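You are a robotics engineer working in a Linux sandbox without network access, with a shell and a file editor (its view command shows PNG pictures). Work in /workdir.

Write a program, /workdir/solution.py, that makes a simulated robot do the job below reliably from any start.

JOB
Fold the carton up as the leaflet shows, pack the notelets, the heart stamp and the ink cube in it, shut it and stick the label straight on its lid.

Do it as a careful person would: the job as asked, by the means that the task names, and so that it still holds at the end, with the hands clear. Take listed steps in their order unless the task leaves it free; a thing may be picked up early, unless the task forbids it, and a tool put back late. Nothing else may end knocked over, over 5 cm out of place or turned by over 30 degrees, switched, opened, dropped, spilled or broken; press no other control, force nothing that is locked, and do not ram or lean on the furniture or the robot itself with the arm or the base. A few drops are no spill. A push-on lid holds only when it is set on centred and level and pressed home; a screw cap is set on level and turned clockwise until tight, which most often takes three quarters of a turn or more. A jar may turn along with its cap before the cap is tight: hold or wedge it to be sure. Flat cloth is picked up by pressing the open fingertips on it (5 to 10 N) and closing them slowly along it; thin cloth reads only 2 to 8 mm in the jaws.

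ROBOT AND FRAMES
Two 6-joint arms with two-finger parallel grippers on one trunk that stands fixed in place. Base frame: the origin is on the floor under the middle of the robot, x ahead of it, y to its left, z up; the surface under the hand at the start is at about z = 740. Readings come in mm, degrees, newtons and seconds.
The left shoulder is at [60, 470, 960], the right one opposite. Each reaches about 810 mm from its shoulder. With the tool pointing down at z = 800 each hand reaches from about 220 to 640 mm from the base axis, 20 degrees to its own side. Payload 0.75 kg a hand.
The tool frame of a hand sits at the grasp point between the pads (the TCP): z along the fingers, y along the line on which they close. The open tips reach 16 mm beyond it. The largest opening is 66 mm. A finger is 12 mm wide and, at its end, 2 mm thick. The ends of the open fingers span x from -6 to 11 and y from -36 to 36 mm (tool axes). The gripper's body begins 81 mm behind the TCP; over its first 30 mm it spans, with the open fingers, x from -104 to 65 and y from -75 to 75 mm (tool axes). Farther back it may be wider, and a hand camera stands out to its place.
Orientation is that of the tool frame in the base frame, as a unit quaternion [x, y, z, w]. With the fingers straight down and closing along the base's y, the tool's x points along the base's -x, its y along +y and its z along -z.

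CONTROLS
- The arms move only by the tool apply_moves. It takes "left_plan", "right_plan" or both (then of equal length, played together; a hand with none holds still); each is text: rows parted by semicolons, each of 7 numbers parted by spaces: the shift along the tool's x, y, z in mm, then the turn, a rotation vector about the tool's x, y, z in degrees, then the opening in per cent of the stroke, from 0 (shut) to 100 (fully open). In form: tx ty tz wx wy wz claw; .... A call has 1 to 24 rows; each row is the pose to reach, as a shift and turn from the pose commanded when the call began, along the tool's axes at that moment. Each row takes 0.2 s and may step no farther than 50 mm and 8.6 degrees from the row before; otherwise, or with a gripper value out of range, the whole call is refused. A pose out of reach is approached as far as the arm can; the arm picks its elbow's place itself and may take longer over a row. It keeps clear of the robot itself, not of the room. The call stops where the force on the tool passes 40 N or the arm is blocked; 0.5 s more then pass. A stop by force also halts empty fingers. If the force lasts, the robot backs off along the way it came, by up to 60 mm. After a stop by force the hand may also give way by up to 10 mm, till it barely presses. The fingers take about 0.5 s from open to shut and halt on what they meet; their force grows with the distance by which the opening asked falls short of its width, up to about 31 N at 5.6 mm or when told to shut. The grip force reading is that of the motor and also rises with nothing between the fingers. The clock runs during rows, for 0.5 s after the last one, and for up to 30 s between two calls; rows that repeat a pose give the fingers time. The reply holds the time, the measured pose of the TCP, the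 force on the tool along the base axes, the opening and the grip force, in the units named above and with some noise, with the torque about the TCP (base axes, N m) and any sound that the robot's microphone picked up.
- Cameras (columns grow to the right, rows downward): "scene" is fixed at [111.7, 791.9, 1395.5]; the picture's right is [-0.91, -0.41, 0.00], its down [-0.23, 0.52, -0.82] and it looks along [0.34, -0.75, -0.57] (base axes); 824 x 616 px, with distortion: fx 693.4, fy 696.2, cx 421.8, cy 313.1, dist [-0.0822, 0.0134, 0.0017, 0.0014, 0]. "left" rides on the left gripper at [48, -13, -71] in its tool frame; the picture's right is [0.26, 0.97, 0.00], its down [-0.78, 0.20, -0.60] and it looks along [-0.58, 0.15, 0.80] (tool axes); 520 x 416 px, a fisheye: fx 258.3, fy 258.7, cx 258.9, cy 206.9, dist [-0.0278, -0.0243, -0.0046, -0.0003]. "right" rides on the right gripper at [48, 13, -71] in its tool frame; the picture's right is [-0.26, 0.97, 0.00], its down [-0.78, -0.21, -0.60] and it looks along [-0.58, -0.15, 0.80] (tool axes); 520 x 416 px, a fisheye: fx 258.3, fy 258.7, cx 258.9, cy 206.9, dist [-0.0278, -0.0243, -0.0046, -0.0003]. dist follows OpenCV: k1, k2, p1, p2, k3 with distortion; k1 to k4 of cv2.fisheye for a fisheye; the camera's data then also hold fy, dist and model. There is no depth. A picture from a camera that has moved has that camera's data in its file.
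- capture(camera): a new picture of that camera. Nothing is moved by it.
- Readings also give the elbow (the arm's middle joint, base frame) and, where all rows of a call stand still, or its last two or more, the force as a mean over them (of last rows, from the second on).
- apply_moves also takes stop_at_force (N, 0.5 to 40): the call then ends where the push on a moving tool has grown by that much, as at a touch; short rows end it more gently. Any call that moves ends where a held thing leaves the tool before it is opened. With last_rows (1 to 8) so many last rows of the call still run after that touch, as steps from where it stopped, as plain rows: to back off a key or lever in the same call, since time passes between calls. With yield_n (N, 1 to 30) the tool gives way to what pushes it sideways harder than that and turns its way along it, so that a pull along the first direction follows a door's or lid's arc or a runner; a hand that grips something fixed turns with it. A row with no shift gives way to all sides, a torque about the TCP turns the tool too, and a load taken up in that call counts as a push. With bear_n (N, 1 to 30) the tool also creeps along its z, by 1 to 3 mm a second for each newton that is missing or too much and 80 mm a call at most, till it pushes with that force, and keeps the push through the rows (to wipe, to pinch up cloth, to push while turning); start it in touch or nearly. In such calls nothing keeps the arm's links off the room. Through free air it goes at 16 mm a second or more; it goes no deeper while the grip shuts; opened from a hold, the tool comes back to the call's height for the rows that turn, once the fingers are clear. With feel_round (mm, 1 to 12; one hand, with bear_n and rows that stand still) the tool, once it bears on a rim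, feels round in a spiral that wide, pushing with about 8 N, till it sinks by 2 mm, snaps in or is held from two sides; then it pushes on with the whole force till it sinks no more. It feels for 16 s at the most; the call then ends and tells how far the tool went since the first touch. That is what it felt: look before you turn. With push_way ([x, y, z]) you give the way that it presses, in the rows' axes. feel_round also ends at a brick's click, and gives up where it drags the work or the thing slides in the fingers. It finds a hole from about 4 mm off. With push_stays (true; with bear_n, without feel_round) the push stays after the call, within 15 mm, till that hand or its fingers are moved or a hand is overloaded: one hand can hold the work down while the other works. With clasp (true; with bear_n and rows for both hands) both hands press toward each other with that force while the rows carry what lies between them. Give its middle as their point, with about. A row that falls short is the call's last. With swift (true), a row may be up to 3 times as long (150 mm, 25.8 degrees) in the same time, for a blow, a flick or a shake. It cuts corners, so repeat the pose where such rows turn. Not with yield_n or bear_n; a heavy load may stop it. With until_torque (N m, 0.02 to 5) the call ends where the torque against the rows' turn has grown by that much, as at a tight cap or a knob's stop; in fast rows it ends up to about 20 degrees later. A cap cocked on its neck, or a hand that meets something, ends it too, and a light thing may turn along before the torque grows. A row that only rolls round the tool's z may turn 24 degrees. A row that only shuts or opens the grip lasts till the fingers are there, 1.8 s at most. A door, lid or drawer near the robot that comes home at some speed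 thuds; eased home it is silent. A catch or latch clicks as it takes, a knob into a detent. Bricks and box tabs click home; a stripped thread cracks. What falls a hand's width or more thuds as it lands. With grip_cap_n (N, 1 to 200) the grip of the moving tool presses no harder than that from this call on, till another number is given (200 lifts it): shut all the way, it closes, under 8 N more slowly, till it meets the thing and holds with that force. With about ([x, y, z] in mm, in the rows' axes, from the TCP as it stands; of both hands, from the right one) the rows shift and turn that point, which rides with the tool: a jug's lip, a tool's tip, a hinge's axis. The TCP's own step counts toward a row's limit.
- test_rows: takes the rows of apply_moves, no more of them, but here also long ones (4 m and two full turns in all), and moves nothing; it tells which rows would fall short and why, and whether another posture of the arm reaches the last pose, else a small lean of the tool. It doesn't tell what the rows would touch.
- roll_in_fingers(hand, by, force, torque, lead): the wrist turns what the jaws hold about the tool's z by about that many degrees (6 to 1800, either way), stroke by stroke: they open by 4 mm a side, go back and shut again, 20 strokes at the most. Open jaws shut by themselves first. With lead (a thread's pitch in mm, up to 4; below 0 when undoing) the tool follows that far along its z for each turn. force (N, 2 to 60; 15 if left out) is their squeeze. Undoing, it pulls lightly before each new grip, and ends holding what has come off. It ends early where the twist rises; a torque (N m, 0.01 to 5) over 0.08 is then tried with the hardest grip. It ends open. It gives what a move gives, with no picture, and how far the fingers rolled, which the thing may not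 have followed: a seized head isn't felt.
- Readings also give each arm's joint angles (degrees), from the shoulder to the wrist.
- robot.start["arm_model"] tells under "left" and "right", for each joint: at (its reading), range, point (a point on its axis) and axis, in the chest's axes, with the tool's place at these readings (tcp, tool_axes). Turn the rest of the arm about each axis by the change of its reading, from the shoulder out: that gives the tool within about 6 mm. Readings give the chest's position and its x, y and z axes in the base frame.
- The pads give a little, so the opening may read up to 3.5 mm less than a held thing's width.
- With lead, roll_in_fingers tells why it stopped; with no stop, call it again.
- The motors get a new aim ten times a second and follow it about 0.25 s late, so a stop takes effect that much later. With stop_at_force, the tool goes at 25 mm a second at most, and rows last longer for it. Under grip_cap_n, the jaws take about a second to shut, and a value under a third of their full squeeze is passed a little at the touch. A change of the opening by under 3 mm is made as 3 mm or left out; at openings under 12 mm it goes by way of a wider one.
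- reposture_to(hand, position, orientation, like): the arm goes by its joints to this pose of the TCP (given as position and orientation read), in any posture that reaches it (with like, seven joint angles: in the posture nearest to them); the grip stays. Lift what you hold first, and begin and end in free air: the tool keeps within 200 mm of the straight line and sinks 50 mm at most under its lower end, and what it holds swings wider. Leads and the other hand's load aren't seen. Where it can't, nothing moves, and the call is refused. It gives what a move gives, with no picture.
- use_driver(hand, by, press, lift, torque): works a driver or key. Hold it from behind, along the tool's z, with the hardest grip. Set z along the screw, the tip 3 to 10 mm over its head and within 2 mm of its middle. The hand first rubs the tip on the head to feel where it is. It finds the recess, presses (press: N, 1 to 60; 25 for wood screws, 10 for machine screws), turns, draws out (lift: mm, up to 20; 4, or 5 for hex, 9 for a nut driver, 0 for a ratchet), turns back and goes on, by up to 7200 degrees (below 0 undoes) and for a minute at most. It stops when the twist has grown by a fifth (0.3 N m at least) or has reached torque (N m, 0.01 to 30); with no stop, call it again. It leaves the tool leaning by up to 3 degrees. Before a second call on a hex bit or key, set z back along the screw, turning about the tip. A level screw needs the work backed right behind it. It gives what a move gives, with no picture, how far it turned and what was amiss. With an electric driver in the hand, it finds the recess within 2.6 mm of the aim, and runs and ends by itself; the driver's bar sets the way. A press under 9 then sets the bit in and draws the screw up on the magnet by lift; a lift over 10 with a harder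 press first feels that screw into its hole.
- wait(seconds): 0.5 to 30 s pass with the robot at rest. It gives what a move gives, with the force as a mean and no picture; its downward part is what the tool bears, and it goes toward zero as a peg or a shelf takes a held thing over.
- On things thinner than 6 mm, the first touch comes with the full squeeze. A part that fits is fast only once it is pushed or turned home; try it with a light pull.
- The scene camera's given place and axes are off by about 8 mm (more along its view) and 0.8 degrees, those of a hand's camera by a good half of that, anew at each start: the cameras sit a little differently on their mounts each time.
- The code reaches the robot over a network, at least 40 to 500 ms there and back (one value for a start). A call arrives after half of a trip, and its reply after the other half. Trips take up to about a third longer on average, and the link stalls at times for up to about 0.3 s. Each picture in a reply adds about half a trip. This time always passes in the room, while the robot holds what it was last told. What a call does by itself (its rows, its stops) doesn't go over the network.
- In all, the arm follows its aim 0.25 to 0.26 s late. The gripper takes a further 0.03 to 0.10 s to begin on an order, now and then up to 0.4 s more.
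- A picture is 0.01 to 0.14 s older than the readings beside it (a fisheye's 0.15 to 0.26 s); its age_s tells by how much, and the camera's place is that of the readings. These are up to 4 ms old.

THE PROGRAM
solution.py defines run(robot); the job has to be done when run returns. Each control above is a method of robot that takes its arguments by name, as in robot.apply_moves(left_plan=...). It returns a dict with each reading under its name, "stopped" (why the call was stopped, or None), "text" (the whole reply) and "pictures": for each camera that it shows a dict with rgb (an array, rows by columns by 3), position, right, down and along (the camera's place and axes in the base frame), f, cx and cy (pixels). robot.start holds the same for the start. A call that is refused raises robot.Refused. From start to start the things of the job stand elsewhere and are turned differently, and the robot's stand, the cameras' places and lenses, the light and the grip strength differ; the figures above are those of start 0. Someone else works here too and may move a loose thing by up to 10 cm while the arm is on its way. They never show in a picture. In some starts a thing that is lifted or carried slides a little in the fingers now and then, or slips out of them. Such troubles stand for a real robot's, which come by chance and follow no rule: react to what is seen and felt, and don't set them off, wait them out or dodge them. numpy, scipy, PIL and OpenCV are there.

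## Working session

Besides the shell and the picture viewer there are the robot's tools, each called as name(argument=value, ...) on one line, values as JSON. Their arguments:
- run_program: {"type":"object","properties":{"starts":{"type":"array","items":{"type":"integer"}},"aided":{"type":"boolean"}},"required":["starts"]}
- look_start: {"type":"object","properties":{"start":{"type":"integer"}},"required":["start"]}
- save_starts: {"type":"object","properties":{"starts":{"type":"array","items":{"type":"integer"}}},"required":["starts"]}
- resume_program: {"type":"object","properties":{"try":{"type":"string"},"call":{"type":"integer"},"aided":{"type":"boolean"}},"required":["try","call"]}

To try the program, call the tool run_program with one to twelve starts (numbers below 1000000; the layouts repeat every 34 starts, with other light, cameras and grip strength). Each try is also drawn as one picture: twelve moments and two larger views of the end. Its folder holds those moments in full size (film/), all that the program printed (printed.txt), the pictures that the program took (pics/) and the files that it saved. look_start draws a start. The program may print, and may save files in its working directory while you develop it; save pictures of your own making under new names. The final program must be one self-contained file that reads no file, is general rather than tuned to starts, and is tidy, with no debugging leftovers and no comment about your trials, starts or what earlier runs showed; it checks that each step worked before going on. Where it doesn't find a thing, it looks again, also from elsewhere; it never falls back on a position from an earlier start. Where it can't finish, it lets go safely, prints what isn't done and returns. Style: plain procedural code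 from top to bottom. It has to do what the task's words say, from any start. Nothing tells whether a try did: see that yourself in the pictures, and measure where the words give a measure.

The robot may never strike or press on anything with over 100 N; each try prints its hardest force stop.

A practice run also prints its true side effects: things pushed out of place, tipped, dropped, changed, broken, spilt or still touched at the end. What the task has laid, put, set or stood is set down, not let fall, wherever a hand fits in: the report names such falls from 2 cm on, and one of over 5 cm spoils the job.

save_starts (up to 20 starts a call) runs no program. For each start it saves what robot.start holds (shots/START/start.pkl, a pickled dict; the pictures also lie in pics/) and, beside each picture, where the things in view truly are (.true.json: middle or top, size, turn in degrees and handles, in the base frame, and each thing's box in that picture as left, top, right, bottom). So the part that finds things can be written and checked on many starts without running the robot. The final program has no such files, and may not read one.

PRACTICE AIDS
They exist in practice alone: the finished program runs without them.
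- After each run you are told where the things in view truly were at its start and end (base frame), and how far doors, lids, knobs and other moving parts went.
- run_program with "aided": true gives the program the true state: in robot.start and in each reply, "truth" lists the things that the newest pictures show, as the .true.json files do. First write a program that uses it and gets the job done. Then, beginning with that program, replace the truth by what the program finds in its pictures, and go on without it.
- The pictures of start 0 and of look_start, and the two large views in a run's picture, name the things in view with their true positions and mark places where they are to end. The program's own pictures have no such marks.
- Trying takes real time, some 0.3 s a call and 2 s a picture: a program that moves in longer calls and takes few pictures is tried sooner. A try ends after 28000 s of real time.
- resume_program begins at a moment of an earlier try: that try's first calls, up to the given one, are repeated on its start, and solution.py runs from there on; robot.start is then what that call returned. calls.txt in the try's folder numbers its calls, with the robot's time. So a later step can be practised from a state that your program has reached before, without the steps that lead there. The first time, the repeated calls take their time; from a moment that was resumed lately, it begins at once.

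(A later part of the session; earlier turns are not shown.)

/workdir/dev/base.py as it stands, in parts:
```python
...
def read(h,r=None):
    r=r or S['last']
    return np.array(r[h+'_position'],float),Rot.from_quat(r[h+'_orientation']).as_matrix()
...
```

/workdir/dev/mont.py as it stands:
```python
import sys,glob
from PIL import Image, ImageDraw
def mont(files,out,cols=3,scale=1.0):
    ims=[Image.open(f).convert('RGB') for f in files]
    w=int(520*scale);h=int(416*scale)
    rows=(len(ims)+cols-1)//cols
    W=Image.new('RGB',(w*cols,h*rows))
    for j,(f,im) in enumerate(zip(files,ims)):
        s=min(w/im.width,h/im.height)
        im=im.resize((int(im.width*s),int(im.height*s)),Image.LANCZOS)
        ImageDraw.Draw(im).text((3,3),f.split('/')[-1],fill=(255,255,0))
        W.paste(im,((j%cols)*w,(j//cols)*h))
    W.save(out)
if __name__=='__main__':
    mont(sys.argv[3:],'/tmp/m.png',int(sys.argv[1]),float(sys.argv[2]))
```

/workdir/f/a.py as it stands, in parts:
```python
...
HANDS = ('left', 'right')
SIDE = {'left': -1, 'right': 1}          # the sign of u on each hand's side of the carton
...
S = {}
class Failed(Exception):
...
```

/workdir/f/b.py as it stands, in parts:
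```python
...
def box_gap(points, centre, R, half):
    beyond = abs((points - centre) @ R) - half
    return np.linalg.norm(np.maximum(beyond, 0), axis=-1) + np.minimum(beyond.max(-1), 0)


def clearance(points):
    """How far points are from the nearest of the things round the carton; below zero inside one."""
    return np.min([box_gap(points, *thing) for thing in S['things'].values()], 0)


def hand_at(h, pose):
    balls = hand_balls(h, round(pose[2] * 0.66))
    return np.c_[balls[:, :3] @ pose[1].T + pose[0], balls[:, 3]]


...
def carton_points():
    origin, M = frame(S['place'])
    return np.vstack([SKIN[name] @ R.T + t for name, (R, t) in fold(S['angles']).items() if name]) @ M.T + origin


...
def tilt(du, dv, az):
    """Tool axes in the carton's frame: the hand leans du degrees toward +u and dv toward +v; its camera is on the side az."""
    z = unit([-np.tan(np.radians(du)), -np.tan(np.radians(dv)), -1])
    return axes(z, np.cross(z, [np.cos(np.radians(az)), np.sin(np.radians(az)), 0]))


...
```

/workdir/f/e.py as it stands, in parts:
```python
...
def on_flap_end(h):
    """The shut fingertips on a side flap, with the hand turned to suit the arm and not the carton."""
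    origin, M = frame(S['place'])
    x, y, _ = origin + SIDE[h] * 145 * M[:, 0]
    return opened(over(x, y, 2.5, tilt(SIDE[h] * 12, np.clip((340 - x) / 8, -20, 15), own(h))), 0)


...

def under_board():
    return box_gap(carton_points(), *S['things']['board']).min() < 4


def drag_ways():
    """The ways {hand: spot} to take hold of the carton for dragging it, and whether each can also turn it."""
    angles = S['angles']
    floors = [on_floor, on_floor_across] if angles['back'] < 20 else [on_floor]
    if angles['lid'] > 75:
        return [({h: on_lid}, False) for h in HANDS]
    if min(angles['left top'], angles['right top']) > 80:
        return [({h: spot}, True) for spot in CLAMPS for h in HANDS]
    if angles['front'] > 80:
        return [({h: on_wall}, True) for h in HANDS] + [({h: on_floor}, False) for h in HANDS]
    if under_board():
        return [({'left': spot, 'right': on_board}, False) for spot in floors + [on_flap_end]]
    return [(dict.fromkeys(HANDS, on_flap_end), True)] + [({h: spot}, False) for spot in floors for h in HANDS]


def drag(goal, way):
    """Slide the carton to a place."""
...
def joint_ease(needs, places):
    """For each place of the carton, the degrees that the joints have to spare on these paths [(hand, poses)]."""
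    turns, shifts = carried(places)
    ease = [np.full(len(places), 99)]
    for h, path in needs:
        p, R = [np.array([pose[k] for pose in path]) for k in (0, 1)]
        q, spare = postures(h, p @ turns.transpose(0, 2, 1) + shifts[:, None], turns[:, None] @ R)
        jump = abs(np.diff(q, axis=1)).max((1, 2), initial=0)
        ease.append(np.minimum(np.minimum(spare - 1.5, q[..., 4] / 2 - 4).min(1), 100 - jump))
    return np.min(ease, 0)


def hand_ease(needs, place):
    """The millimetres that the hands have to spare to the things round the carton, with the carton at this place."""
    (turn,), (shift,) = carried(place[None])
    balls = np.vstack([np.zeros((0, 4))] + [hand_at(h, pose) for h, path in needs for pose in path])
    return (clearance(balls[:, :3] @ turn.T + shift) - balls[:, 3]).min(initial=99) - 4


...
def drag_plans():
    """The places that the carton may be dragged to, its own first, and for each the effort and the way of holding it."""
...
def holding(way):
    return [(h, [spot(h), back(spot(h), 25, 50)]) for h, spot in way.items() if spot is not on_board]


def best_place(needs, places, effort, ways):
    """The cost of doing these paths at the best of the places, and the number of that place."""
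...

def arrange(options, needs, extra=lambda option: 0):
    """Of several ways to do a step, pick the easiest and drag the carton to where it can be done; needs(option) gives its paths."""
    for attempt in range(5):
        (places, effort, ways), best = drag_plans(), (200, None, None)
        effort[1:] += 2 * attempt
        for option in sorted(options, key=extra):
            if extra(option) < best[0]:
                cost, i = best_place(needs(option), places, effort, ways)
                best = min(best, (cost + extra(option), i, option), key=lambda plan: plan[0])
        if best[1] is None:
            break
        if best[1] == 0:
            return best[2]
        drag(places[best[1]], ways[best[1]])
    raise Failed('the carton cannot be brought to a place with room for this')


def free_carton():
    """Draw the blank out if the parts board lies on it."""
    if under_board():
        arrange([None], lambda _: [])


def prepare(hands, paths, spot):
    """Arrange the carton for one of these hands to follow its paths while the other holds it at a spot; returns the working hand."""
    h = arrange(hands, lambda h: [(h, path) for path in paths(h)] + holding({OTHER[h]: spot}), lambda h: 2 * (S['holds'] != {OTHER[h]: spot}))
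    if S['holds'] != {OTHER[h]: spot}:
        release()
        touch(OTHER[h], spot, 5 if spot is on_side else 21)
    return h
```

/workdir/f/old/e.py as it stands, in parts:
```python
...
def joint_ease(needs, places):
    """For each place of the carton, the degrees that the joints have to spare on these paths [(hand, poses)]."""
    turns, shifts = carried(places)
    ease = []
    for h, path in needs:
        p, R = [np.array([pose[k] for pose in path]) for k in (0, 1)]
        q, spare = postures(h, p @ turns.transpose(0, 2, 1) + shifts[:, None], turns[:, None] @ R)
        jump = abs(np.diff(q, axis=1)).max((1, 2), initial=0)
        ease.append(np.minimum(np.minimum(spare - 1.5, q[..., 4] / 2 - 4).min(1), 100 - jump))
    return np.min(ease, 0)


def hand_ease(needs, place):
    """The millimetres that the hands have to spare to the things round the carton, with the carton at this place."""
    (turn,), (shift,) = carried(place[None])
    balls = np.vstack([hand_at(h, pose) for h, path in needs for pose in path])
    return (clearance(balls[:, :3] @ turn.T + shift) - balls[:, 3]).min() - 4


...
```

```bash
cd /workdir/f; cat /tmp/mock_19.txt | head -20; cat ../dev/mock.py | head -60; ./b "
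_arr=arrange
def arrange(options,needs,extra=lambda o:0):
    if COUNT[0]==2:
        places,effort,ways=drag_plans()
        print('finite',np.isfinite(effort).sum(),'<20',(effort<20).sum(), S['things'], S['table edge'])
        for way,t in drag_ways():
            nd=holding(way);print({h:f.__name__ for h,f in way.items()},joint_ease(nd,places[:1]),hand_ease(nd,places[0]))
        for o in options:
            j=joint_ease(needs(o),places);print(o,(j>2).sum(),((j>2)&(effort<30)).sum())
        print(clearance(carton_points()).min())
        raise SystemExit
    return _arr(options,needs,extra)
"; python3 ../dev/mock.py 4
```

```text
   views 6
#0 survey t 38 cpu 1 cost 0 []
   drag [ 275.   44. -113.] -> [ 308.    8. -113.] l:floor cost 163
Trouble: the left hand does not reach [400.  49. 770.] [ 60.  70.  33. -24.  96.  38.]
Trouble: the left hand does not reach [400.  49. 770.] [ 60.  70.  33. -24.  96.  38.]
Trouble: the left hand does not reach [400.  49. 770.] [ 60.  70.  33. -24.  96.  38.]
Trouble: the left hand does not reach [400.  49. 770.] [ 60.  70.  33. -24.  96.  38.]
Trouble: the left hand does not reach [400.  49. 770.] [ 60.  70.  33. -24.  96.  38.]
Not done: raising the back wall; raising the front wall; setting the back wall upright; setting the front wall upright; folding in the left front ear; folding in the left back ear; folding in the right front ear; folding in the right back ear; raising the right side; raising the left side; rolling in the left side; rolling in the right side; folding the right wing; folding the left wing; folding the tuck; packing the notelets; packing the first cube; packing the second cube; shutting the lid; sticking the label on; pressing the label down
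start 19 time 215 calls 146
"""kinematic stand-in for the robot: catches code errors and reach problems"""
import sys,pickle,json,glob,os,importlib.util,numpy as np
from scipy.spatial.transform import Rotation as Rot
class Refused(Exception): pass
class Mock:
    Refused=Refused
    def __init__(s,n,mod):
        s.start=pickle.load(open(f'/workdir/shots/{n}/start.pkl','rb'));s.mod=mod
        T={}
        for f in glob.glob(f'/workdir/shots/{n}/pics/*.true.json'):
            j=json.load(open(f));j=j['things'] if isinstance(j,dict) and 'things' in j else j
            for t in j: T[t['name']]=t
        s.truth=list(T.values());s.start['truth']=s.truth
        s.state={k:v for k,v in s.start.items() if k not in('pictures','arm_model')};s.t=0;s.calls=0;s.margin={}
    def reply(s):
        s.calls+=1
        return dict(s.state,stopped=None,text='',truth=s.truth,time=s.t)
    def apply_moves(s,**kw):
        n=0
        for h in('left','right'):
            if h+'_plan' not in kw: continue
            rows=np.array([[float(v) for v in r.split()] for r in kw[h+'_plan'].split(';')]);n=len(rows)
            assert 1<=n<=24
            p0=np.array(s.state[h+'_position']);R0=Rot.from_quat(s.state[h+'_orientation']);pp,RR=p0,R0
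            q=np.array(s.state[h+'_joint angles'])[s.mod.JOINTS]
            for r in rows:
                p=p0+R0.apply(r[:3]);R=R0*Rot.from_rotvec(r[3:6],degrees=True)
                if np.linalg.norm(p-pp)>50.01 or np.degrees((RR.inv()*R).magnitude())>8.6: raise Refused('step')
                assert 0<=r[6]<=100
                pp,RR=p,R;q,miss=s.mod.inverse(h,p,R.as_matrix(),q)
            s.state[h+'_position']=list(p);s.state[h+'_orientation']=list(R.as_quat());s.state[h+'_width']=r[6]*.66
            s.state[h+'_joint angles']=list(np.insert(q,2,0))
        s.t+=n*.2+.8
        return s.reply()
    def reposture_to(s,**kw): return s.reply()
    def wait(s,seconds): s.t+=seconds;return s.reply()
    def capture(s,camera):
        pic=dict(s.start['pictures'][camera])
        if camera!='scene':
            c,Rc=s.mod.S['given mount'][camera];p=np.array(s.state[camera+'_position']);R=Rot.from_quat(s.state[camera+'_orientation']).as_matrix()
            pic['position']=list(p+R@c);pic['right'],pic['down'],pic['along']=[list(v) for v in (R@Rc).T]
        s.t+=.4;s.calls+=1
        return dict(pictures={camera:pic},truth=s.truth)
if __name__=='__main__':
    os.makedirs('/tmp/mock',exist_ok=True);os.chdir('/tmp/mock')
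    for n in sys.argv[1:]:
        spec=importlib.util.spec_from_file_location('sol','/workdir/solution.py');mod=importlib.util.module_from_spec(spec);spec.loader.exec_module(mod)
        mod.MOCK=True;mod.strain=lambda *a:0;mod.STICK=mod.STICK*0;mod.SAG=mod.SAG*0
        m=Mock(n,mod);mod.run(m);print('start',n,'time %.0f calls %d'%(m.t,m.calls))
   views 5
#0 survey t 34 cpu 1 cost 0 []
finite 4941 <20 495 {'stand': (array([-20.,   0., 633.]), array([[1., 0., 0.],
       [0., 1., 0.],
       [0., 0., 1.]]), array([ 200., 1000.,  200.])), 'board': (array([ 504.3, -400.3,  720. ]), array([[-0.4, -0.9,  0. ],
       [ 0.9, -0.4,  0. ],
       [ 0. ,  0. ,  1. ]]), array([ 70., 150.,  26.])), 'leaflet': (array([743.4,   0. , 845.5]), array([[ 0. ,  0.6, -0.8],
       [-1. ,  0. , -0. ],
       [ 0. ,  0.8,  0.6]]), array([215., 180.,  30.])), 'notelets': (array([ 422., -428.,  755.]), array([[ 0.4,  0.9,  0. ],
       [-0.9,  0.4,  0. ],
       [ 0. ,  0. ,  1. ]]), array([18., 28.,  9.])), 'heart stamp': (array([ 510., -407.,  757.]), array([[ 0.2,  1. ,  0. ],
       [-1. ,  0.2,  0. ],
       [ 0. ,  0. ,  1. ]]), array([15., 15., 11.])), 'ink cube': (array([ 581., -366.,  755.]), array([[ 0.4,  0.9,  0. ],
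       [-0.9,  0.4,  0. ],
       [ 0. ,  0. ,  1. ]]), array([17. , 17. ,  9.5])), 'label': (array([399., 310., 815.]), array([[-0.3,  1. ,  0. ],
       [-1. , -0.3,  0. ],
       [ 0. ,  0. ,  1. ]]), array([24. , 35. ,  0.2])), 'feeder': (array([444.7, 295.2, 777.5]), array([[-0.3,  1. ,  0. ],
       [-1. , -0.3,  0. ],
       [ 0. ,  0. ,  1. ]]), array([60. , 59. , 37.5]))} 250
{'left': 'on_flap_end', 'right': 'on_flap_end'} [8.1] -12.148294668635579
{'left': 'on_floor'} [19.6] 93.56267397644326
{'right': 'on_floor'} [12.6] 95.0
{'left': 'on_floor_across'} [20.8] 95.0
{'right': 'on_floor_across'} [-15.8] 95.0
left 717 82
right 635 0
10.865833554970365
start 4 time 34 calls 21
```

```bash
cd /workdir/f; python3 - <<'E'
s=open('e.py').read()
s=s.replace("origin + SIDE[h] * 145 * M[:, 0]","origin + SIDE[h] * 112 * M[:, 0]").replace("tilt(SIDE[h] * 12, np.clip((340 - x)","tilt(SIDE[h] * 15, np.clip((340 - x)").replace("on_flap_end","on_outer")
s=s.replace("The shut fingertips on a side flap,","The shut fingertips on a flat outer wall,")
a=s.index('def arrange(');b=s.index('def prepare(')
s=s[:a]+'''def arrange(options, needs, extra=lambda option: 0):
    """Of several ways to do a step, pick the easiest and drag the carton to where it can be done; needs(option) gives its paths."""
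    for attempt in range(5):
        (places, effort, ways), best = drag_plans(), (200, None, None)
        effort[1:] += 2 * attempt
        for option in sorted(options, key=extra):
            if extra(option) < best[0]:
                cost, i = best_place(needs(option), places, effort, ways)
                best = min(best, (cost + extra(option), i, option), key=lambda plan: plan[0])
        cost, i, option = best
        if cost > 14 and attempt < 2 and S['angles']['front'] < 80:
            # First bring the blank to where both hands can turn it.
            i = best_place(holding(dict.fromkeys(HANDS, on_outer)), places, effort / 4, ways)[1] or i
        if i is None:
            break
        if i == 0:
            return option
        drag(places[i], ways[i])
    raise Failed('the carton cannot be brought to a place with room for this')


'''+s[b:]
s=s.replace("""    ease = [np.full(len(places), 99)]
    for h, path in needs:""","""    ease = []
    for h, path in needs:""")
s=s.replace("""    balls = np.vstack([np.zeros((0, 4))] + [hand_at(h, pose) for h, path in needs for pose in path])
    return (clearance(balls[:, :3] @ turn.T + shift) - balls[:, 3]).min(initial=99) - 4""","""    balls = np.vstack([hand_at(h, pose) for h, path in needs for pose in path])
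    return (clearance(balls[:, :3] @ turn.T + shift) - balls[:, 3]).min() - 4""")
s=s.replace('''def under_board():
    return box_gap(carton_points(), *S['things']['board']).min() < 4


''','').replace("    if under_board():\n        return [({'left'","    if box_gap(carton_points(), *S['things']['board']).min() < 4:\n        return [({'left'")
open('e.py','w').write(s)
s=open('g.py').read()
s=s.replace("    free_carton()\n","")
open('g.py','w').write(s)
E
./b "STOP=4"; time ./allmock 3 4 5 8 9 13 15 17 18 19 20 22 30 31 33; cat /tmp/mock_{4,19,15,18}.txt
```

```text
3 drags 3  275 calls 175 
4 drags 2  238 calls 144 
5 drags 3  279 calls 175 
8 drags 4  308 calls 194 
9 drags 2  230 calls 135 
13 drags 4  304 calls 194 
15 drags 2  249 calls 156 #1:6
17 drags 3  276 calls 175 #1:6
18 drags 4  307 calls 193 
19 drags 3  278 calls 175 
20 drags 3  279 calls 175 
22 drags 3  278 calls 175 
30 drags 3  275 calls 175 
31 drags 3  276 calls 172 
33 drags 3  278 calls 175 #1:6
   views 5
#0 survey t 34 cpu 1 cost 0 []
   drag [ 390.   46. -122.] -> [ 380. -120.  -80.] l:outer r:outer cost 5
#1 raise_wall back t 120 cpu 5 cost 0 ['left']
#2 raise_wall front t 173 cpu 1 cost 2 ['left']
   drag [ 380. -120.  -80.] -> [ 392. -104.  -90.] l:outer r:outer cost 4
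#3 set_back_wall t 237 cpu 1 cost 0 ['left']
start 4 time 238 calls 144
   views 6
#0 survey t 38 cpu 1 cost 0 []
   drag [ 275.   44. -113.] -> [296. -56. -80.] l:outer r:outer cost 10
#1 raise_wall back t 123 cpu 9 cost 4 ['left']
   drag [296. -56. -80.] -> [404. -40. -70.] l:outer r:outer cost 6
#2 raise_wall front t 211 cpu 8 cost 2 ['left']
   drag [404. -40. -70.] -> [ 332.  -40. -100.] l:outer r:outer cost 4
#3 set_back_wall t 278 cpu 1 cost 1 ['left']
start 19 time 278 calls 175
   views 6
#0 survey t 36 cpu 1 cost 0 []
   drag [ 310.   68. -104.] -> [ 332.   40. -110.] l:outer r:outer cost 9
#1 raise_wall back t 119 cpu 15 cost 6 ['right']
   drag [ 332.   40. -110.] -> [380.  24. -80.] l:outer r:outer cost 7
#2 raise_wall front t 209 cpu 14 cost 3 ['left']
#3 set_back_wall t 249 cpu 1 cost 3 ['right']
start 15 time 249 calls 156
   views 5
#0 survey t 34 cpu 1 cost 0 []
   drag [399.  33. -63.] -> [440.  88. -63.] l:floor r:board cost 2
   drag [440.  88. -63.] -> [ 404.  104. -100.] l:outer r:outer cost 9
#1 raise_wall back t 153 cpu 11 cost 3 ['right']
   drag [ 404.  104. -100.] -> [ 428.   40. -100.] l:outer r:outer cost 5
#2 raise_wall front t 241 cpu 4 cost 1 ['right']
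   drag [ 428.   40. -100.] -> [380.  24. -80.] l:outer r:outer cost 4
#3 set_back_wall t 306 cpu 1 cost 1 ['right']
start 18 time 307 calls 193
real	2m44.335s
user	4m59.987s
sys	0m2.032s
```

```bash
cd /workdir/f; ./b "TROUBLES[1]=2;QUIET=True"; nohup ./allmock > /tmp/allmock.txt 2>&1 &
```

```text
(no output)
```

run_program(starts=[65,56,45,47], aided=true)

```text
start 65: the program ran to its end; ended at 1361 s after 779 calls; force stops 0; side effects: none; picture: runs/066_start65/film.png
truly, at the start (base frame, mm): carton middle [363.0, 65.0, 741.0], turned -106.0 degrees; notelets middle [319.0, -191.0, 756.0], turned -67.0 degrees; carton inside top [367.0, 64.0, 742.0], turned -106.0 degrees; heart stamp middle [408.0, -171.0, 758.0], turned -78.0 degrees; ink cube middle [479.0, -131.0, 757.0], turned -65.0 degrees; label middle [402.0, 399.0, 815.0], turned -60.0 degrees; gift box parts board middle [400.0, -164.0, 744.0], turned -71.0 degrees; carton left outer wall middle [390.0, 163.0, 741.0], turned to -0.0 degrees (shut 90.0, open 0.0); carton left wall top middle [397.0, 189.0, 741.0], turned to -0.0 degrees (shut 90.0, open 0.0); carton left inner wall middle [405.0, 215.0, 741.0], turned to -0.0 degrees (shut 90.0, open 0.0); carton left front ear middle [321.0, 173.0, 741.0], turned to -0.0 degrees (shut 90.0, open 0.0); carton right inner wall middle [322.0, -84.0, 741.0], turned to -0.0 degrees (shut 90.0, open 0.0); carton left back ear middle [455.0, 136.0, 741.0], turned to 0.0 degrees (shut 90.0, open 0.0); carton right wall top middle [329.0, -58.0, 741.0], turned to -0.0 degrees (shut 90.0, open 0.0); carton front wall middle [295.0, 84.0, 741.0], turned to -0.0 degrees (shut 90.0, open 0.0); carton right back ear middle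 [405.0, -43.0, 741.0], turned to 0.0 degrees (shut 90.0, open 0.0)
truly, at the end (base frame, mm): carton middle [351.0, 32.0, 741.0], turned -67.0 degrees; label middle [402.0, 399.0, 815.0], turned -60.0 degrees; carton right lid wing middle [375.0, -32.0, 804.0], turned to 87.6 degrees (shut 90.0, open 0.0); carton left lid wing middle [322.0, 94.0, 804.0], turned to 87.6 degrees (shut 90.0, open 0.0); carton right wall top middle [380.0, -36.0, 791.0], turned to 88.1 degrees (shut 90.0, open 0.0); carton left wall top middle [322.0, 100.0, 791.0], turned to 84.9 degrees (shut 90.0, open 0.0); gift box parts board middle [400.0, -164.0, 743.0], turned -71.0 degrees; carton right outer wall middle [381.0, -38.0, 766.0], turned to 89.5 degrees (shut 90.0, open 0.0); carton left outer wall middle [322.0, 102.0, 766.0], turned to 89.5 degrees (shut 90.0, open 0.0); carton tuck flap middle [308.0, 14.0, 836.0], turned to 59.7 degrees (shut 90.0, open 0.0); carton lid middle [359.0, 35.0, 818.0], turned to 51.8 degrees (shut 90.0, open 0.0); carton back wall middle [393.0, 50.0, 766.0], turned to 91.4 degrees (shut 90.0, open 0.0); carton front wall middle [309.0, 14.0, 766.0], turned to 90.5 degrees (shut 90.0, open 0.0); label feeder middle [443.0, 423.0, 777.0], turned -60.0 degrees; gift box leaflet middle [697.0, 33.0, 873.0], turned -95.0 degrees
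truly, parts that move: carton left outer wall turns from 90 (shut) to 0 (open) degrees: -0 at the start, -11.8 to 90.5 on the way, 89.5 at the end; carton left wall top turns from 90 (shut) to 0 (open) degrees: -0 at the start, -2.3 to 88.6 on the way, 84.9 at the end; carton left inner wall turns from 90 (shut) to 0 (open) degrees: -0 at the start, -0 to 107.1 on the way, 94.2 at the end; carton left front ear turns from 90 (shut) to 0 (open) degrees: -0 at the start, -38.2 to 146.3 on the way, 89.4 at the end; carton right inner wall turns from 90 (shut) to 0 (open) degrees: -0 at the start, -0 to 108.6 on the way, 91.1 at the end; carton left back ear turns from 90 (shut) to 0 (open) degrees: 0 at the start, -42.6 to 148.7 on the way, 89.4 at the end; carton right wall top turns from 90 (shut) to 0 (open) degrees: -0 at the start, -1.1 to 102.7 on the way, 88.1 at the end; carton front wall turns from 90 (shut) to 0 (open) degrees: -0 at the start, -0.1 to 156.3 on the way, 90.5 at the end
ft the tool; the commanded pose is now the measured one
#12 roll_side right call 508 t 899
   drag [ 307.   86. -108.] -> [380.  72. -80.] r:wall cost 4
 [536] r q0.94 [380  71 -80] e[-0.2 -0.6 -0.2] lfe 82/89 ro 45/nan ri 5/12
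   NOTE 543 stopped stopped in row 4 (right hand): the held thing left the tool; the commanded pose is now the measured one
   NOTE 543 stopped in row 4 (right hand) the held thing left the tool; the commanded pose is now the measured one
   NOTE 545 stopped stopped in row 4 (right hand): the held thing left the tool; the commanded pose is now the measured one
   NOTE 545 stopped in row 4 (right hand) the held thing left the tool; the commanded pose is now the measured one
   NOTE 547 stopped stopped in row 4 (right hand): the held thing left the tool; the commanded pose is now the measured one
   NOTE 547 stopped in row 4 (right hand) the held thing left the tool; the commanded pose is now the measured one
 [558] r q0.90 [378  74 -80] e[-0.4 -0.3 -0. ] lfe 82/89 ro 90/89 ri 64/92
#13 fold_flap right wing call 558 t 977
   drag [378.  74. -80.] -> [344.   8. -90.] r:side cost 4
#14 fold_flap left wing call 597 t 1049
#15 fold_flap tuck call 620 t 1097
   drag [348.  15. -91.] -> [344.  24. -70.] l:side cost 3
#16 pack notelets call 656 t 1163
   spot notelets 0.97 e[-0.9  0.3  0. ]
   spot notelets 0.96 e[-0.1 -0.   0. ]
   slid (10, 90, 180) [0.5 0.2 0. ] 0.77
#17 pack_cube call 682 t 1205
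   spot ink cube 0.92 e[-0.5  0.6  0.5]
   spot ink cube 0.92 e[0.2 0.2 0.5]
   slid (15, 90, 0) [-0.3 -0.1  0. ] 0.83
#18 pack_cube call 708 t 1248
   spot heart stamp 0.95 e[-1.2  0.8  0. ]
   spot heart stamp 0.95 e[-0.4  0.6  0. ]
   TRAVEL right spare -1 first 21 last 3
   slid (0, 90, 0) [0.4 0.1 0. ] 0.78
#19 shut_lid call 735 t 1292
   NOTE 748 stopped stopped in row 24 (left hand): the held thing left the tool; the commanded pose is now the measured one
   NOTE 748 stopped in row 24 (left hand) the held thing left the tool; the commanded pose is now the measured one
 [762] l q0.24 [351  32 -67] e[-0.8 -0.  -0.1] li 54/nan
 [765] r q0.69 [352  33 -68] e[ 1.   0.7 -0.8] li 52/nan rbe 82/89
Trouble: the lid does not stay shut
 [774] l q0.65 [350  32 -67] e[-0.8  0.5 -0.3] li 53/52 tu 90/60 lfe 82/89 lbe 81/89 lo 97/90
 [776] l q0.66 [351  32 -67] e[-0.3  0.5 -0.2] li 53/52 tu 90/60 lfe 82/89 lbe 81/89 lo 97/90
 [779] r q0.67 [352  32 -68] e[ 0.8  0.4 -0.6] li 53/nan lo 97/90 rbe 82/89
Trouble: the lid does not stay shut
end call 779 t 1360

start 56: the program ran to its end; ended at 514 s after 302 calls; force stops 0; side effects: none; picture: runs/066_start56/film.png
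truly, at the start (base frame, mm): carton middle [246.0, -97.0, 741.0], turned -100.0 degrees; notelets middle [285.0, -418.0, 755.0], turned -120.0 degrees; carton inside top [250.0, -98.0, 742.0], turned -100.0 degrees; heart stamp middle [353.0, -477.0, 757.0], turned -131.0 degrees; ink cube middle [428.0, -509.0, 755.0], turned -118.0 degrees; label middle [311.0, 179.0, 815.0], turned -79.0 degrees; gift box parts board middle [355.0, -465.0, 743.0], turned -124.0 degrees; carton left outer wall middle [263.0, 2.0, 741.0], turned to -0.0 degrees (shut 90.0, open 0.0); carton left wall top middle [267.0, 29.0, 741.0], turned to -0.0 degrees (shut 90.0, open 0.0); carton left back ear middle [329.0, -17.0, 741.0], turned to 0.0 degrees (shut 90.0, open 0.0); carton left inner wall middle [272.0, 55.0, 741.0], turned to -0.0 degrees (shut 90.0, open 0.0); carton left front ear middle [193.0, 6.0, 741.0], turned to -0.0 degrees (shut 90.0, open 0.0); carton back wall middle [316.0, -109.0, 741.0], turned to -0.0 degrees (shut 90.0, open 0.0); carton left lid wing middle [400.0, -37.0, 741.0], turned to 0.0 degrees (shut 90.0, open 0.0); carton front wall middle [176.0, -86.0, 741.0], turned to 0.0 degrees (shut 90.0, open 0.0); carton lid middle [385.0, -121.0, 741.0], turned to -0.0 degrees (shut 90.0, open 0.0)
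truly, at the end (base frame, mm): carton middle [414.0, -22.0, 741.0], turned -110.0 degrees; notelets middle [285.0, -418.0, 755.0], turned -120.0 degrees; carton inside top [417.0, -24.0, 742.0], turned -110.0 degrees; heart stamp middle [353.0, -477.0, 757.0], turned -131.0 degrees; ink cube middle [428.0, -509.0, 755.0], turned -118.0 degrees; label middle [311.0, 179.0, 815.0], turned -79.0 degrees; carton left lid wing middle [520.0, 30.0, 826.0], turned to 1.1 degrees (shut 90.0, open 0.0); carton right lid wing middle [464.0, -131.0, 824.0], turned to -6.1 degrees (shut 90.0, open 0.0); carton left inner wall middle [466.0, 123.0, 742.0], turned to 0.7 degrees (shut 90.0, open 0.0); carton right inner wall middle [361.0, -168.0, 741.0], turned to 0.5 degrees (shut 90.0, open 0.0); label feeder middle [358.0, 188.0, 777.0], turned -79.0 degrees; carton left wall top middle [457.0, 98.0, 741.0], turned to -0.6 degrees (shut 90.0, open 0.0); carton right wall top middle [370.0, -143.0, 741.0], turned to -0.1 degrees (shut 90.0, open 0.0); carton right front ear middle [332.0, -91.0, 764.0], turned to -18.6 degrees (shut 90.0, open 0.0); carton left front ear middle [414.0, 58.0, 765.0], turned to 84.7 degrees (shut 90.0, open 0.0); carton left back ear middle [499.0, 43.0, 763.0], turned to -29.1 degrees (shut 90.0, open 0.0)
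truly, parts that move: carton left outer wall turns from 90 (shut) to 0 (open) degrees: -0 at the start, -8.1 to 2.5 on the way, 0.6 at the end; carton left wall top turns from 90 (shut) to 0 (open) degrees: -0 at the start, -0.9 to 2.5 on the way, -0.6 at the end; carton left back ear turns from 90 (shut) to 0 (open) degrees: 0 at the start, -60.3 to 0.7 on the way, -29.1 at the end; carton left inner wall turns from 90 (shut) to 0 (open) degrees: -0 at the start, -0 to 3.7 on the way, 0.7 at the end; carton left front ear turns from 90 (shut) to 0 (open) degrees: -0 at the start, -45.3 to 146.4 on the way, 84.7 at the end; carton back wall turns from 90 (shut) to 0 (open) degrees: -0 at the start, -0.2 to 96.9 on the way, 82.3 at the end; carton left lid wing turns from 90 (shut) to 0 (open) degrees: 0 at the start, 0 to 1.4 on the way, 1.1 at the end; carton front wall turns from 90 (shut) to 0 (open) degrees: 0 at the start, -1.7 to 158.7 on the way, 88.1 at the end
#0 survey call 0 t 0
   cal [8] misfit 0.3 [242.1 -98.2 -99.8] e [-3.5 -0.8 -0.3]
   cal [14] misfit 0.5 [243.9 -99.2 -99.7] e [-1.7 -1.8 -0.2]
#1 raise_wall back call 48 t 81
   drag [ 244.  -99. -100.] -> [ 332. -184.  -70.] l:outer r:outer cost 4
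#2 raise_wall front call 115 t 210
   drag [ 329. -176.  -72.] -> [ 368. -184.  -60.] l:outer r:outer cost 4
#3 set_back_wall call 169 t 314
   drag [ 372. -180.  -59.] -> [ 332. -120. -110.] l:outer r:outer cost 6
#4 set_front_wall call 215 t 381
   drag [ 335. -121. -105.] -> [ 380.  -72. -120.] l:outer r:outer cost 4
#5 fold_flap left front ear call 256 t 433
   drag [ 381.  -70. -119.] -> [ 416.  -24. -110.] l:wall cost 7
#6 fold_flap left back ear call 293 t 494
Trouble: the carton cannot be brought to a place with room for this
Trouble: the carton cannot be brought to a place with room for this
end call 302 t 514

start 45: the program ran to its end; ended at 512 s after 281 calls; force stops 0; side effects: stationery box left front ear is still touched; stationery box right inner is still touched; picture: runs/066_start45/film.png
truly, at the start (base frame, mm): carton middle [362.0, 33.0, 741.0], turned -90.0 degrees; notelets middle [407.0, -319.0, 755.0], turned -87.0 degrees; carton inside top [366.0, 33.0, 742.0], turned -90.0 degrees; heart stamp middle [497.0, -330.0, 757.0], turned -98.0 degrees; ink cube middle [577.0, -316.0, 755.0], turned -85.0 degrees; label middle [378.0, 384.0, 815.0], turned -123.0 degrees; carton left outer wall middle [362.0, 134.0, 741.0], turned to -0.0 degrees (shut 90.0, open 0.0); carton left front ear middle [292.0, 126.0, 741.0], turned to -0.0 degrees (shut 90.0, open 0.0); carton left wall top middle [362.0, 162.0, 741.0], turned to -0.0 degrees (shut 90.0, open 0.0); carton left inner wall middle [362.0, 188.0, 741.0], turned to -0.0 degrees (shut 90.0, open 0.0); carton front wall middle [291.0, 33.0, 741.0], turned to 0.0 degrees (shut 90.0, open 0.0); carton left back ear middle [431.0, 126.0, 741.0], turned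 to 0.0 degrees (shut 90.0, open 0.0); carton back wall middle [433.0, 33.0, 741.0], turned to -0.0 degrees (shut 90.0, open 0.0); carton left lid wing middle [504.0, 119.0, 741.0], turned to 0.0 degrees (shut 90.0, open 0.0); gift box parts board middle [492.0, -320.0, 743.0], turned -91.0 degrees; carton right front ear middle [292.0, -60.0, 741.0], turned to -0.0 degrees (shut 90.0, open 0.0)
truly, at the end (base frame, mm): carton middle [445.0, 45.0, 750.0], turned -95.0 degrees; notelets middle [407.0, -319.0, 755.0], turned -87.0 degrees; carton inside top [449.0, 44.0, 751.0], turned -95.0 degrees; heart stamp middle [497.0, -330.0, 757.0], turned -98.0 degrees; ink cube middle [577.0, -316.0, 755.0], turned -85.0 degrees; label middle [378.0, 384.0, 815.0], turned -123.0 degrees; carton left front ear middle [423.0, 120.0, 778.0], turned to 88.1 degrees (shut 90.0, open 0.0); carton right inner wall middle [432.0, -109.0, 741.0], turned to 4.1 degrees (shut 90.0, open 0.0); carton right wall top middle [435.0, -83.0, 741.0], turned to 2.9 degrees (shut 90.0, open 0.0); carton left outer wall middle [454.0, 145.0, 754.0], turned to 0.1 degrees (shut 90.0, open 0.0); carton right outer wall middle [437.0, -56.0, 744.0], turned to -4.8 degrees (shut 90.0, open 0.0); carton left wall top middle [456.0, 173.0, 755.0], turned to 0.3 degrees (shut 90.0, open 0.0); carton left back ear middle [508.0, 130.0, 776.0], turned to -24.7 degrees (shut 90.0, open 0.0); carton right front ear middle [384.0, -43.0, 770.0], turned to -17.8 degrees (shut 90.0, open 0.0); carton front wall middle [397.0, 48.0, 775.0], turned to 85.7 degrees (shut 90.0, open 0.0); carton right back ear middle [495.0, -51.0, 769.0], turned to -30.7 degrees (shut 90.0, open 0.0)
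truly, parts that move: carton left outer wall turns from 90 (shut) to 0 (open) degrees: -0 at the start, -1.9 to 1.2 on the way, 0.1 at the end; carton left front ear turns from 90 (shut) to 0 (open) degrees: -0 at the start, -41.6 to 88.2 on the way, 88.1 at the end; carton left wall top turns from 90 (shut) to 0 (open) degrees: -0 at the start, -0.5 to 1.3 on the way, 0.3 at the end; carton left inner wall turns from 90 (shut) to 0 (open) degrees: -0 at the start, -0 to 0.7 on the way, 0.4 at the end; carton front wall turns from 90 (shut) to 0 (open) degrees: 0 at the start, -0.9 to 157.3 on the way, 85.7 at the end; carton left back ear turns from 90 (shut) to 0 (open) degrees: 0 at the start, -63.8 to 70.5 on the way, -24.7 at the end; carton back wall turns from 90 (shut) to 0 (open) degrees: -0 at the start, -0 to 107 on the way, 87.3 at the end; carton left lid wing turns from 90 (shut) to 0 (open) degrees: 0 at the start, 0 to 0.5 on the way, 0.4 at the end
#0 survey call 0 t 0
   cal [8] misfit 0.3 [357.   29.7 -90.7] e [-5.  -3.3 -0.7]
   cal [14] misfit 0.3 [358.8  29.9 -90.6] e [-3.2 -3.1 -0.6]
#1 raise_wall back call 48 t 91
   drag [359.  30. -91.] -> [ 344.   72. -100.] l:outer r:outer cost 5
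 [86] l q0.98 [350  64 -99] e[-1.5 -3.6 -0.4] ba 0/nan lbe 10/17
 [94] l q0.99 [350  64 -99] e[-1.7 -3.8 -0.4] ba 0/nan lbe 10/17
#2 raise_wall front call 116 t 229
   drag [ 352.   65. -100.] -> [ 440.   24. -100.] l:outer r:outer cost 5
#3 set_back_wall call 170 t 333
   drag [ 442.   28. -102.] -> [404.  24. -80.] l:outer r:outer cost 4
   drag [415.  24. -86.] -> [404.  40. -80.] l:outer r:outer cost 6
 [235] l q0.98 [405  37 -81] e[-2.8 -3.1 -0.8] ba 90/90 li -31/nan lbe -23/nan rbe -9/-31
#4 set_front_wall call 235 t 429
#5 fold_flap left front ear call 248 t 451
   NOTE 255 stopped stopped in row 21 (left hand): the arm was blocked; the commanded pose is now the measured one
   NOTE 255 stopped in row 21 (left hand) the arm was blocked; the commanded pose is now the measured one
Trouble: the arm was stopped stopped in row 21 (left hand): the arm was blocked; the commanded pose is now the measured one
 [267] l q0.90 [425  40 -89] e[-4.2 -3.5 -0.5] lfe -3/46 rbe -17/-31
   NOTE 280 stopped stopped in row 13 (left hand): the arm was blocked; the commanded pose is now the measured one
   NOTE 280 stopped in row 13 (left hand) the arm was blocked; the commanded pose is now the measured one
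Trouble: the arm was stopped stopped in row 13 (left hand): the arm was blocked; the commanded pose is now the measured one
end call 281 t 512

start 47: the program ran to its end; ended at 564 s after 272 calls; force stops 0; side effects: stationery box left front ear is still touched; stationery box right inner is still touched; picture: runs/066_start47/film.png
truly, at the start (base frame, mm): carton middle [366.0, -27.0, 741.0], turned -68.0 degrees; notelets middle [302.0, -222.0, 757.0], turned -169.0 degrees; carton inside top [369.0, -26.0, 742.0], turned -68.0 degrees; heart stamp middle [303.0, -312.0, 758.0], turned -180.0 degrees; ink cube middle [328.0, -389.0, 756.0], turned -167.0 degrees; label middle [346.0, 416.0, 815.0], turned -120.0 degrees; carton left outer wall middle [328.0, 66.0, 741.0], turned to -0.0 degrees (shut 90.0, open 0.0); carton left wall top middle [318.0, 92.0, 741.0], turned to -0.0 degrees (shut 90.0, open 0.0); carton left back ear middle [396.0, 84.0, 741.0], turned to 0.0 degrees (shut 90.0, open 0.0); carton left inner wall middle [308.0, 116.0, 741.0], turned to -0.0 degrees (shut 90.0, open 0.0); carton left front ear middle [267.0, 33.0, 741.0], turned to -0.0 degrees (shut 90.0, open 0.0); carton back wall middle [432.0, -1.0, 741.0], turned to 0.0 degrees (shut 90.0, open 0.0); carton front wall middle [300.0, -54.0, 741.0], turned to -0.0 degrees (shut 90.0, open 0.0); carton left lid wing middle [466.0, 105.0, 741.0], turned to 0.0 degrees (shut 90.0, open 0.0); carton lid middle [497.0, 25.0, 741.0], turned to -0.0 degrees (shut 90.0, open 0.0); carton right back ear middle [464.0, -88.0, 741.0], turned to -0.0 degrees (shut 90.0, open 0.0)
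truly, at the end (base frame, mm): carton middle [439.0, 27.0, 750.0], turned -95.0 degrees; notelets middle [299.0, -221.0, 755.0], turned -168.0 degrees; carton inside top [443.0, 27.0, 751.0], turned -95.0 degrees; heart stamp middle [301.0, -311.0, 757.0], turned -179.0 degrees; ink cube middle [327.0, -388.0, 755.0], turned -166.0 degrees; label middle [346.0, 416.0, 815.0], turned -120.0 degrees; carton right inner wall middle [424.0, -126.0, 741.0], turned to 4.2 degrees (shut 90.0, open 0.0); carton left front ear middle [417.0, 102.0, 777.0], turned to 90.6 degrees (shut 90.0, open 0.0); carton right wall top middle [427.0, -100.0, 741.0], turned to 2.9 degrees (shut 90.0, open 0.0); carton right outer wall middle [429.0, -73.0, 744.0], turned to -5.3 degrees (shut 90.0, open 0.0); carton left outer wall middle [448.0, 128.0, 753.0], turned to 0.6 degrees (shut 90.0, open 0.0); carton left wall top middle [451.0, 155.0, 754.0], turned to 0.5 degrees (shut 90.0, open 0.0); carton left back ear middle [504.0, 111.0, 775.0], turned to -28.5 degrees (shut 90.0, open 0.0); carton right front ear middle [377.0, -60.0, 770.0], turned to -14.6 degrees (shut 90.0, open 0.0); carton right back ear middle [487.0, -69.0, 770.0], turned to -28.5 degrees (shut 90.0, open 0.0); carton front wall middle [391.0, 31.0, 774.0], turned to 84.7 degrees (shut 90.0, open 0.0)
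truly, parts that move: carton left outer wall turns from 90 (shut) to 0 (open) degrees: -0 at the start, -1.9 to 0.7 on the way, 0.6 at the end; carton left wall top turns from 90 (shut) to 0 (open) degrees: -0 at the start, -0.6 to 1 on the way, 0.5 at the end; carton left back ear turns from 90 (shut) to 0 (open) degrees: 0 at the start, -59.6 to 51.7 on the way, -28.5 at the end; carton left inner wall turns from 90 (shut) to 0 (open) degrees: -0 at the start, -0 to 0.7 on the way, 0.1 at the end; carton left front ear turns from 90 (shut) to 0 (open) degrees: -0 at the start, -36.5 to 90.6 on the way, 90.6 at the end; carton back wall turns from 90 (shut) to 0 (open) degrees: 0 at the start, -0.2 to 112.7 on the way, 88 at the end; carton front wall turns from 90 (shut) to 0 (open) degrees: -0 at the start, -1.9 to 155.6 on the way, 84.7 at the end; carton left lid wing turns from 90 (shut) to 0 (open) degrees: 0 at the start, -19.3 to 0.5 on the way, -7.3 at the end
#0 survey call 0 t 0
   cal [8] misfit 0.4 [362.7 -21.7 -67.6] e [-3.1  5.5  0.7]
   cal [14] misfit 0.6 [364.2 -22.  -67.8] e [-1.6  5.2  0.5]
#1 raise_wall back call 48 t 101
   drag [364. -22. -68.] -> [356.  24. -68.] l:floor r:board cost 2
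   drag [354.  16. -67.] -> [ 368.  104. -100.] l:outer r:outer cost 7
 [105] l q0.99 [366  95 -95] e[-1.9  4.8  0.5] ba -1/0 lbe 9/17
 [113] l q0.99 [367  95 -95] e[-1.1  5.1  0.5] ba -0/nan lbe 9/17
#2 raise_wall front call 126 t 280
   drag [364.  96. -95.] -> [ 452.   56. -100.] l:outer r:outer cost 5
 [156] l q0.69 [ 447   58 -100] e[-1.9  6.9  0.3] fr 1/0 lfe -2/nan
#3 set_back_wall call 180 t 393
   drag [ 448.   58. -101.] -> [404.  24. -80.] l:outer r:outer cost 4
#4 set_front_wall call 226 t 473
#5 fold_flap left front ear call 239 t 497
   NOTE 246 stopped stopped in row 20 (left hand): the arm was blocked; the commanded pose is now the measured one
   NOTE 246 stopped in row 20 (left hand) the arm was blocked; the commanded pose is now the measured one
Trouble: the arm was stopped stopped in row 20 (left hand): the arm was blocked; the commanded pose is now the measured one
 [258] l q0.96 [421  32 -88] e[-2.9  6.9  0.5] lfe -1/47
   NOTE 271 stopped stopped in row 13 (left hand): the arm was blocked; the commanded pose is now the measured one
   NOTE 271 stopped in row 13 (left hand) the arm was blocked; the commanded pose is now the measured one
Trouble: the arm was stopped stopped in row 13 (left hand): the arm was blocked; the commanded pose is now the measured one
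end call 272 t 564
```

```bash
cd /workdir/runs/; cat /tmp/allmock.txt; sed -n '/#5/,$p' 066_start45/log.txt | cut -c1-230 | head -30; python3 ../dev/mont.py 2 1.3 066_start45/film/11*.png 066_start47/film/11*.png 066_start56/film/11*.png 066_start65/film/11*.png
```

```text
0 drags 6  1089 calls 649 #16 T0/13/0
1 drags 7  1116 calls 663 
2 drags 10  1221 calls 718 
3 drags 10  1197 calls 713 
4 drags 9  1192 calls 698 #18 T0/21/4
5 drags 12  1212 calls 729 #6:6
6 drags 6  1098 calls 650 #18 T0/21/4
7 drags 7  1105 calls 658 
8 drags 11  1204 calls 719 
9 drags 5  1075 calls 626 #18 T-1/22/4
10 drags 9  1196 calls 700 
11 drags 7  1117 calls 663 
12 drags 9  1162 calls 689 #18 T-0/21/4
13 drags 9  1168 calls 693 
14 drags 8  1136 calls 669 
15 drags 10  1205 calls 710 #1:6 #18 T0/21/4
16 drags 8  1135 calls 677 
17 drags 9  1179 calls 711 #1:6
18 drags 7  1148 calls 678 #18 T0/22/4
19 drags 11  1255 calls 747 #18 T0/21/4
20 drags 14  1287 calls 776 #20 T-9/-5/111
21 drags 5  1069 calls 621 
22 drags 12  1222 calls 740 #6:11
23 drags 7  1117 calls 663 
24 drags 6  1108 calls 648 
25 drags 7  1127 calls 670 
26 drags 6  1105 calls 648 #17 T0/19/-3 #18 T0/21/-3
27 drags 10  1200 calls 714 
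28 drags 7  1102 calls 655 #18 T0/21/4
29 drags 4  1026 calls 603 
30 drags 8  1133 calls 672 
31 drags 12  1257 calls 748 
32 drags 9  1150 calls 695 
33 drags 9  1177 calls 710 #1:6
#5 fold_flap left front ear call 248 t 451
   249 ['look', 'look', 'wait'] r[143.3   1.4   3.3] e[ 1.1 -1.4 -1.7] w66.0 g0 f[ 1. -0. 18.] rfe=-18 rbe=-31 fr=90 ba=89
 [250] l q0.86 [404  36 -81] e[-3.8 -3.6 -1.1] lfe -14/nan rbe -13/-31
   251 ['fold_flap', 'clamp', 'travel'] l[-113.9  -41.6   85.8] e[-9.7  8.9 12. ] w30.0 g0 f[-5.  5.  2.] r[143.2   1.5   3.3] e[ 1.1 -1.5 -1.7] w66.0 g0 f[ 1.  1. 19.] rfe=-18 rbe=-31 lfe=-15
   252 ['fold_flap', 'clamp', 'travel'] l[-104.2  -49.7   73.9] e[-0.   0.8  0.2] w30.0 g0 f[-5.  5.  2.] r[143.2   1.5   3.3] e[ 1.1 -1.5 -1.7] w66.0 g0 f[ 1.  2. 17.] lfe=-15 rfe=-18 rbe=-31
   253 ['fold_flap', 'clamp', 'go'] l[-97.8 -49.7  24.3] e[0.5 1.4 0.3] w30.0 g0 f[-3.  3.  2.] r[143.2   1.5   3.3] e[ 1.1 -1.5 -1.7] w66.0 g0 f[ 0.  1. 20.] lfe=-15 rfe=-18 rbe=-31 fr=90
   254 ['fold_flap', 'clamp', 'go'] l[-96.5 -49.2  24. ] e[1.7 1.9 0. ] w0.9 g28 f[-0.  1.  6.] r[143.2   1.5   3.3] e[ 1.1 -1.5 -1.7] w66.0 g0 f[ 2.  2. 18.] lfe=-13 rfe=-18 rbe=-31 fr=92
   255 ['fold_flap', 'overbend'] l[-74.8  11.7  34.4] e[-23.6  44.9  10.6] w1.7 g11 f[ 6. -6.  0.] r[146.4   2.1   3.9] e[ 4.3 -0.8 -1.1] w65.7 g0 f[0. 1. 2.] lfe=85 lbe=-25 rfe=-18 fr=92 rbe=-31
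   NOTE 255 stopped stopped in row 21 (left hand): the arm was blocked; the commanded pose is now the measured one
   NOTE 255 stopped in row 21 (left hand) the arm was blocked; the commanded pose is now the measured one
   256 ['fold_flap', 'overbend'] l[-75.5  11.2  32.1] e[-0.7 -0.5 -2.3] w1.6 g12 f[ 8. -7. -3.] r[146.3   2.    3.5] e[ 4.2 -0.9 -1.6] w66.0 g0 f[ 1. -1. 10.] lfe=85 lbe=-25 rfe=-18 fr=92 rbe=-31
Trouble: the arm was stopped stopped in row 21 (left hand): the arm was blocked; the commanded pose is now the measured one
   257 ['back_off', 'press'] l[-74.8  11.1  34.1] e[ 0.  -0.6 -0.3] w1.6 g12 f[ 0.  2. -5.] r[146.5   2.    3.5] e[ 4.4 -1.  -1.6] w66.0 g0 f[ 1.  0. 11.] lfe=85 lbe=-25 rfe=-18 fr=92 rbe=-31
   258 ['back_off'] l[-72.4  10.4  36.8] e[ 2.4 -0.7  2.7] w21.6 g0 f[ 5. -3. -4.] r[146.4   2.    3.5] e[ 4.3 -1.  -1.6] w66.0 g0 f[ 1. -0. 12.] lfe=72 rfe=-18 lbe=-25 fr=89 rbe=-31
   259 ['back_off', 'go'] l[-71.5  12.1  91.4] e[ 3.  -2.6  7.5] w21.4 g0 f[-1.  0. -5.] r[146.4   2.    3.5] e[ 4.3 -1.  -1.6] w66.0 g0 f[ 2. -1. 11.] rfe=-18 rbe=-31 lfe=46 lbe=-25 fr=89
   260 ['back_off', 'release', 'press'] l[-71.2  12.2  91.8] e[ 3.2 -2.5  7.9] w21.4 g0 f[-2.  0. -6.] r[146.2   2.4   4.1] e[-0.1  0.4  0.7] w66.0 g0 f[ 0. -1. -6.] rfe=-18 rbe=-31 lfe=46 lbe=-25 fr=89
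   261 ['back_off', 'release'] l[-71.1  12.5  92.7] e[ 3.4 -2.3  8.8] w21.4 g0 f[-0. -0. -5.] r[143.9   7.2  71.5] e[-2.4  4.8  7.4] w66.0 g0 f[-0. -0. -5.] lfe=46 rfe=-18 rbe=-31 lbe=-25
   262 ['release', 'visit', 'travel'] l[-70.8  12.8  93.1] e[ 3.7 -1.9  9.2] w21.4 g0 f[ 1. -1. -4.] lfe=46 lbe=-25 fr=89 li=-32 ba=87
   263 ['release', 'visit', 'travel'] l[-70.6  13.1  93.5] e[ 3.8 -1.7  9.6] w21.4 g0 f[-0. -1. -4.] lfe=46 lbe=-25 fr=89 li=-32 ba=87
   264 ['observe', 'visit', 'travel']  lfe=46 rfe=-18 rbe=-31
   265 ['observe', 'visit', 'travel']  lfe=46 rfe=-18 rbe=-31
   266 ['look', 'look', 'wait']  lfe=46 rfe=-18 rbe=-31
 [267] l q0.90 [425  40 -89] e[-4.2 -3.5 -0.5] lfe -3/46 rbe -17/-31
   268 ['touch', 'visit', 'travel']  lfe=46 lbe=-25
   269 ['prepare', 'touch', 'travel'] r[153.   -0.5  77.1] e[ 1.5 -0.6 -0.5] w66.0 g0 f[2. 1. 4.] rfe=-18 rbe=-31 li=-32 fr=89
   270 ['look', 'look', 'wait'] r[152.9  -0.7  76.1] e[ 1.4 -0.8 -1.5] w66.0 g0 f[-0.  1.  3.] rfe=-18 rbe=-31 li=-32 fr=89
 [271] l q0.91 [425  40 -89] e[-3.8 -3.1 -0.4] lfe 49/nan rbe -17/-31
   272 ['prepare', 'touch', 'go'] r[144.8  -0.3  11.7] e[ 1.8 -0.3 -0.3] w66.0 g0 f[-7. -6.  3.] rfe=-18 rbe=-31 fr=89 ba=87
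   273 ['prepare', 'touch', 'go'] r[143.4   1.    4.9] e[0.4 1.  0.9] w66.0 g0 f[-5. -4.  3.] rfe=-18 rbe=-31 fr=89 ba=87
   274 ['prepare', 'touch', 'press'] r[144.3   0.1   3.4] e[ 0.9 -0.9 -1.6] w66.0 g0 f[ 6.  6. 16.] rfe=-18 rbe=-31 fr=89 ba=87
```

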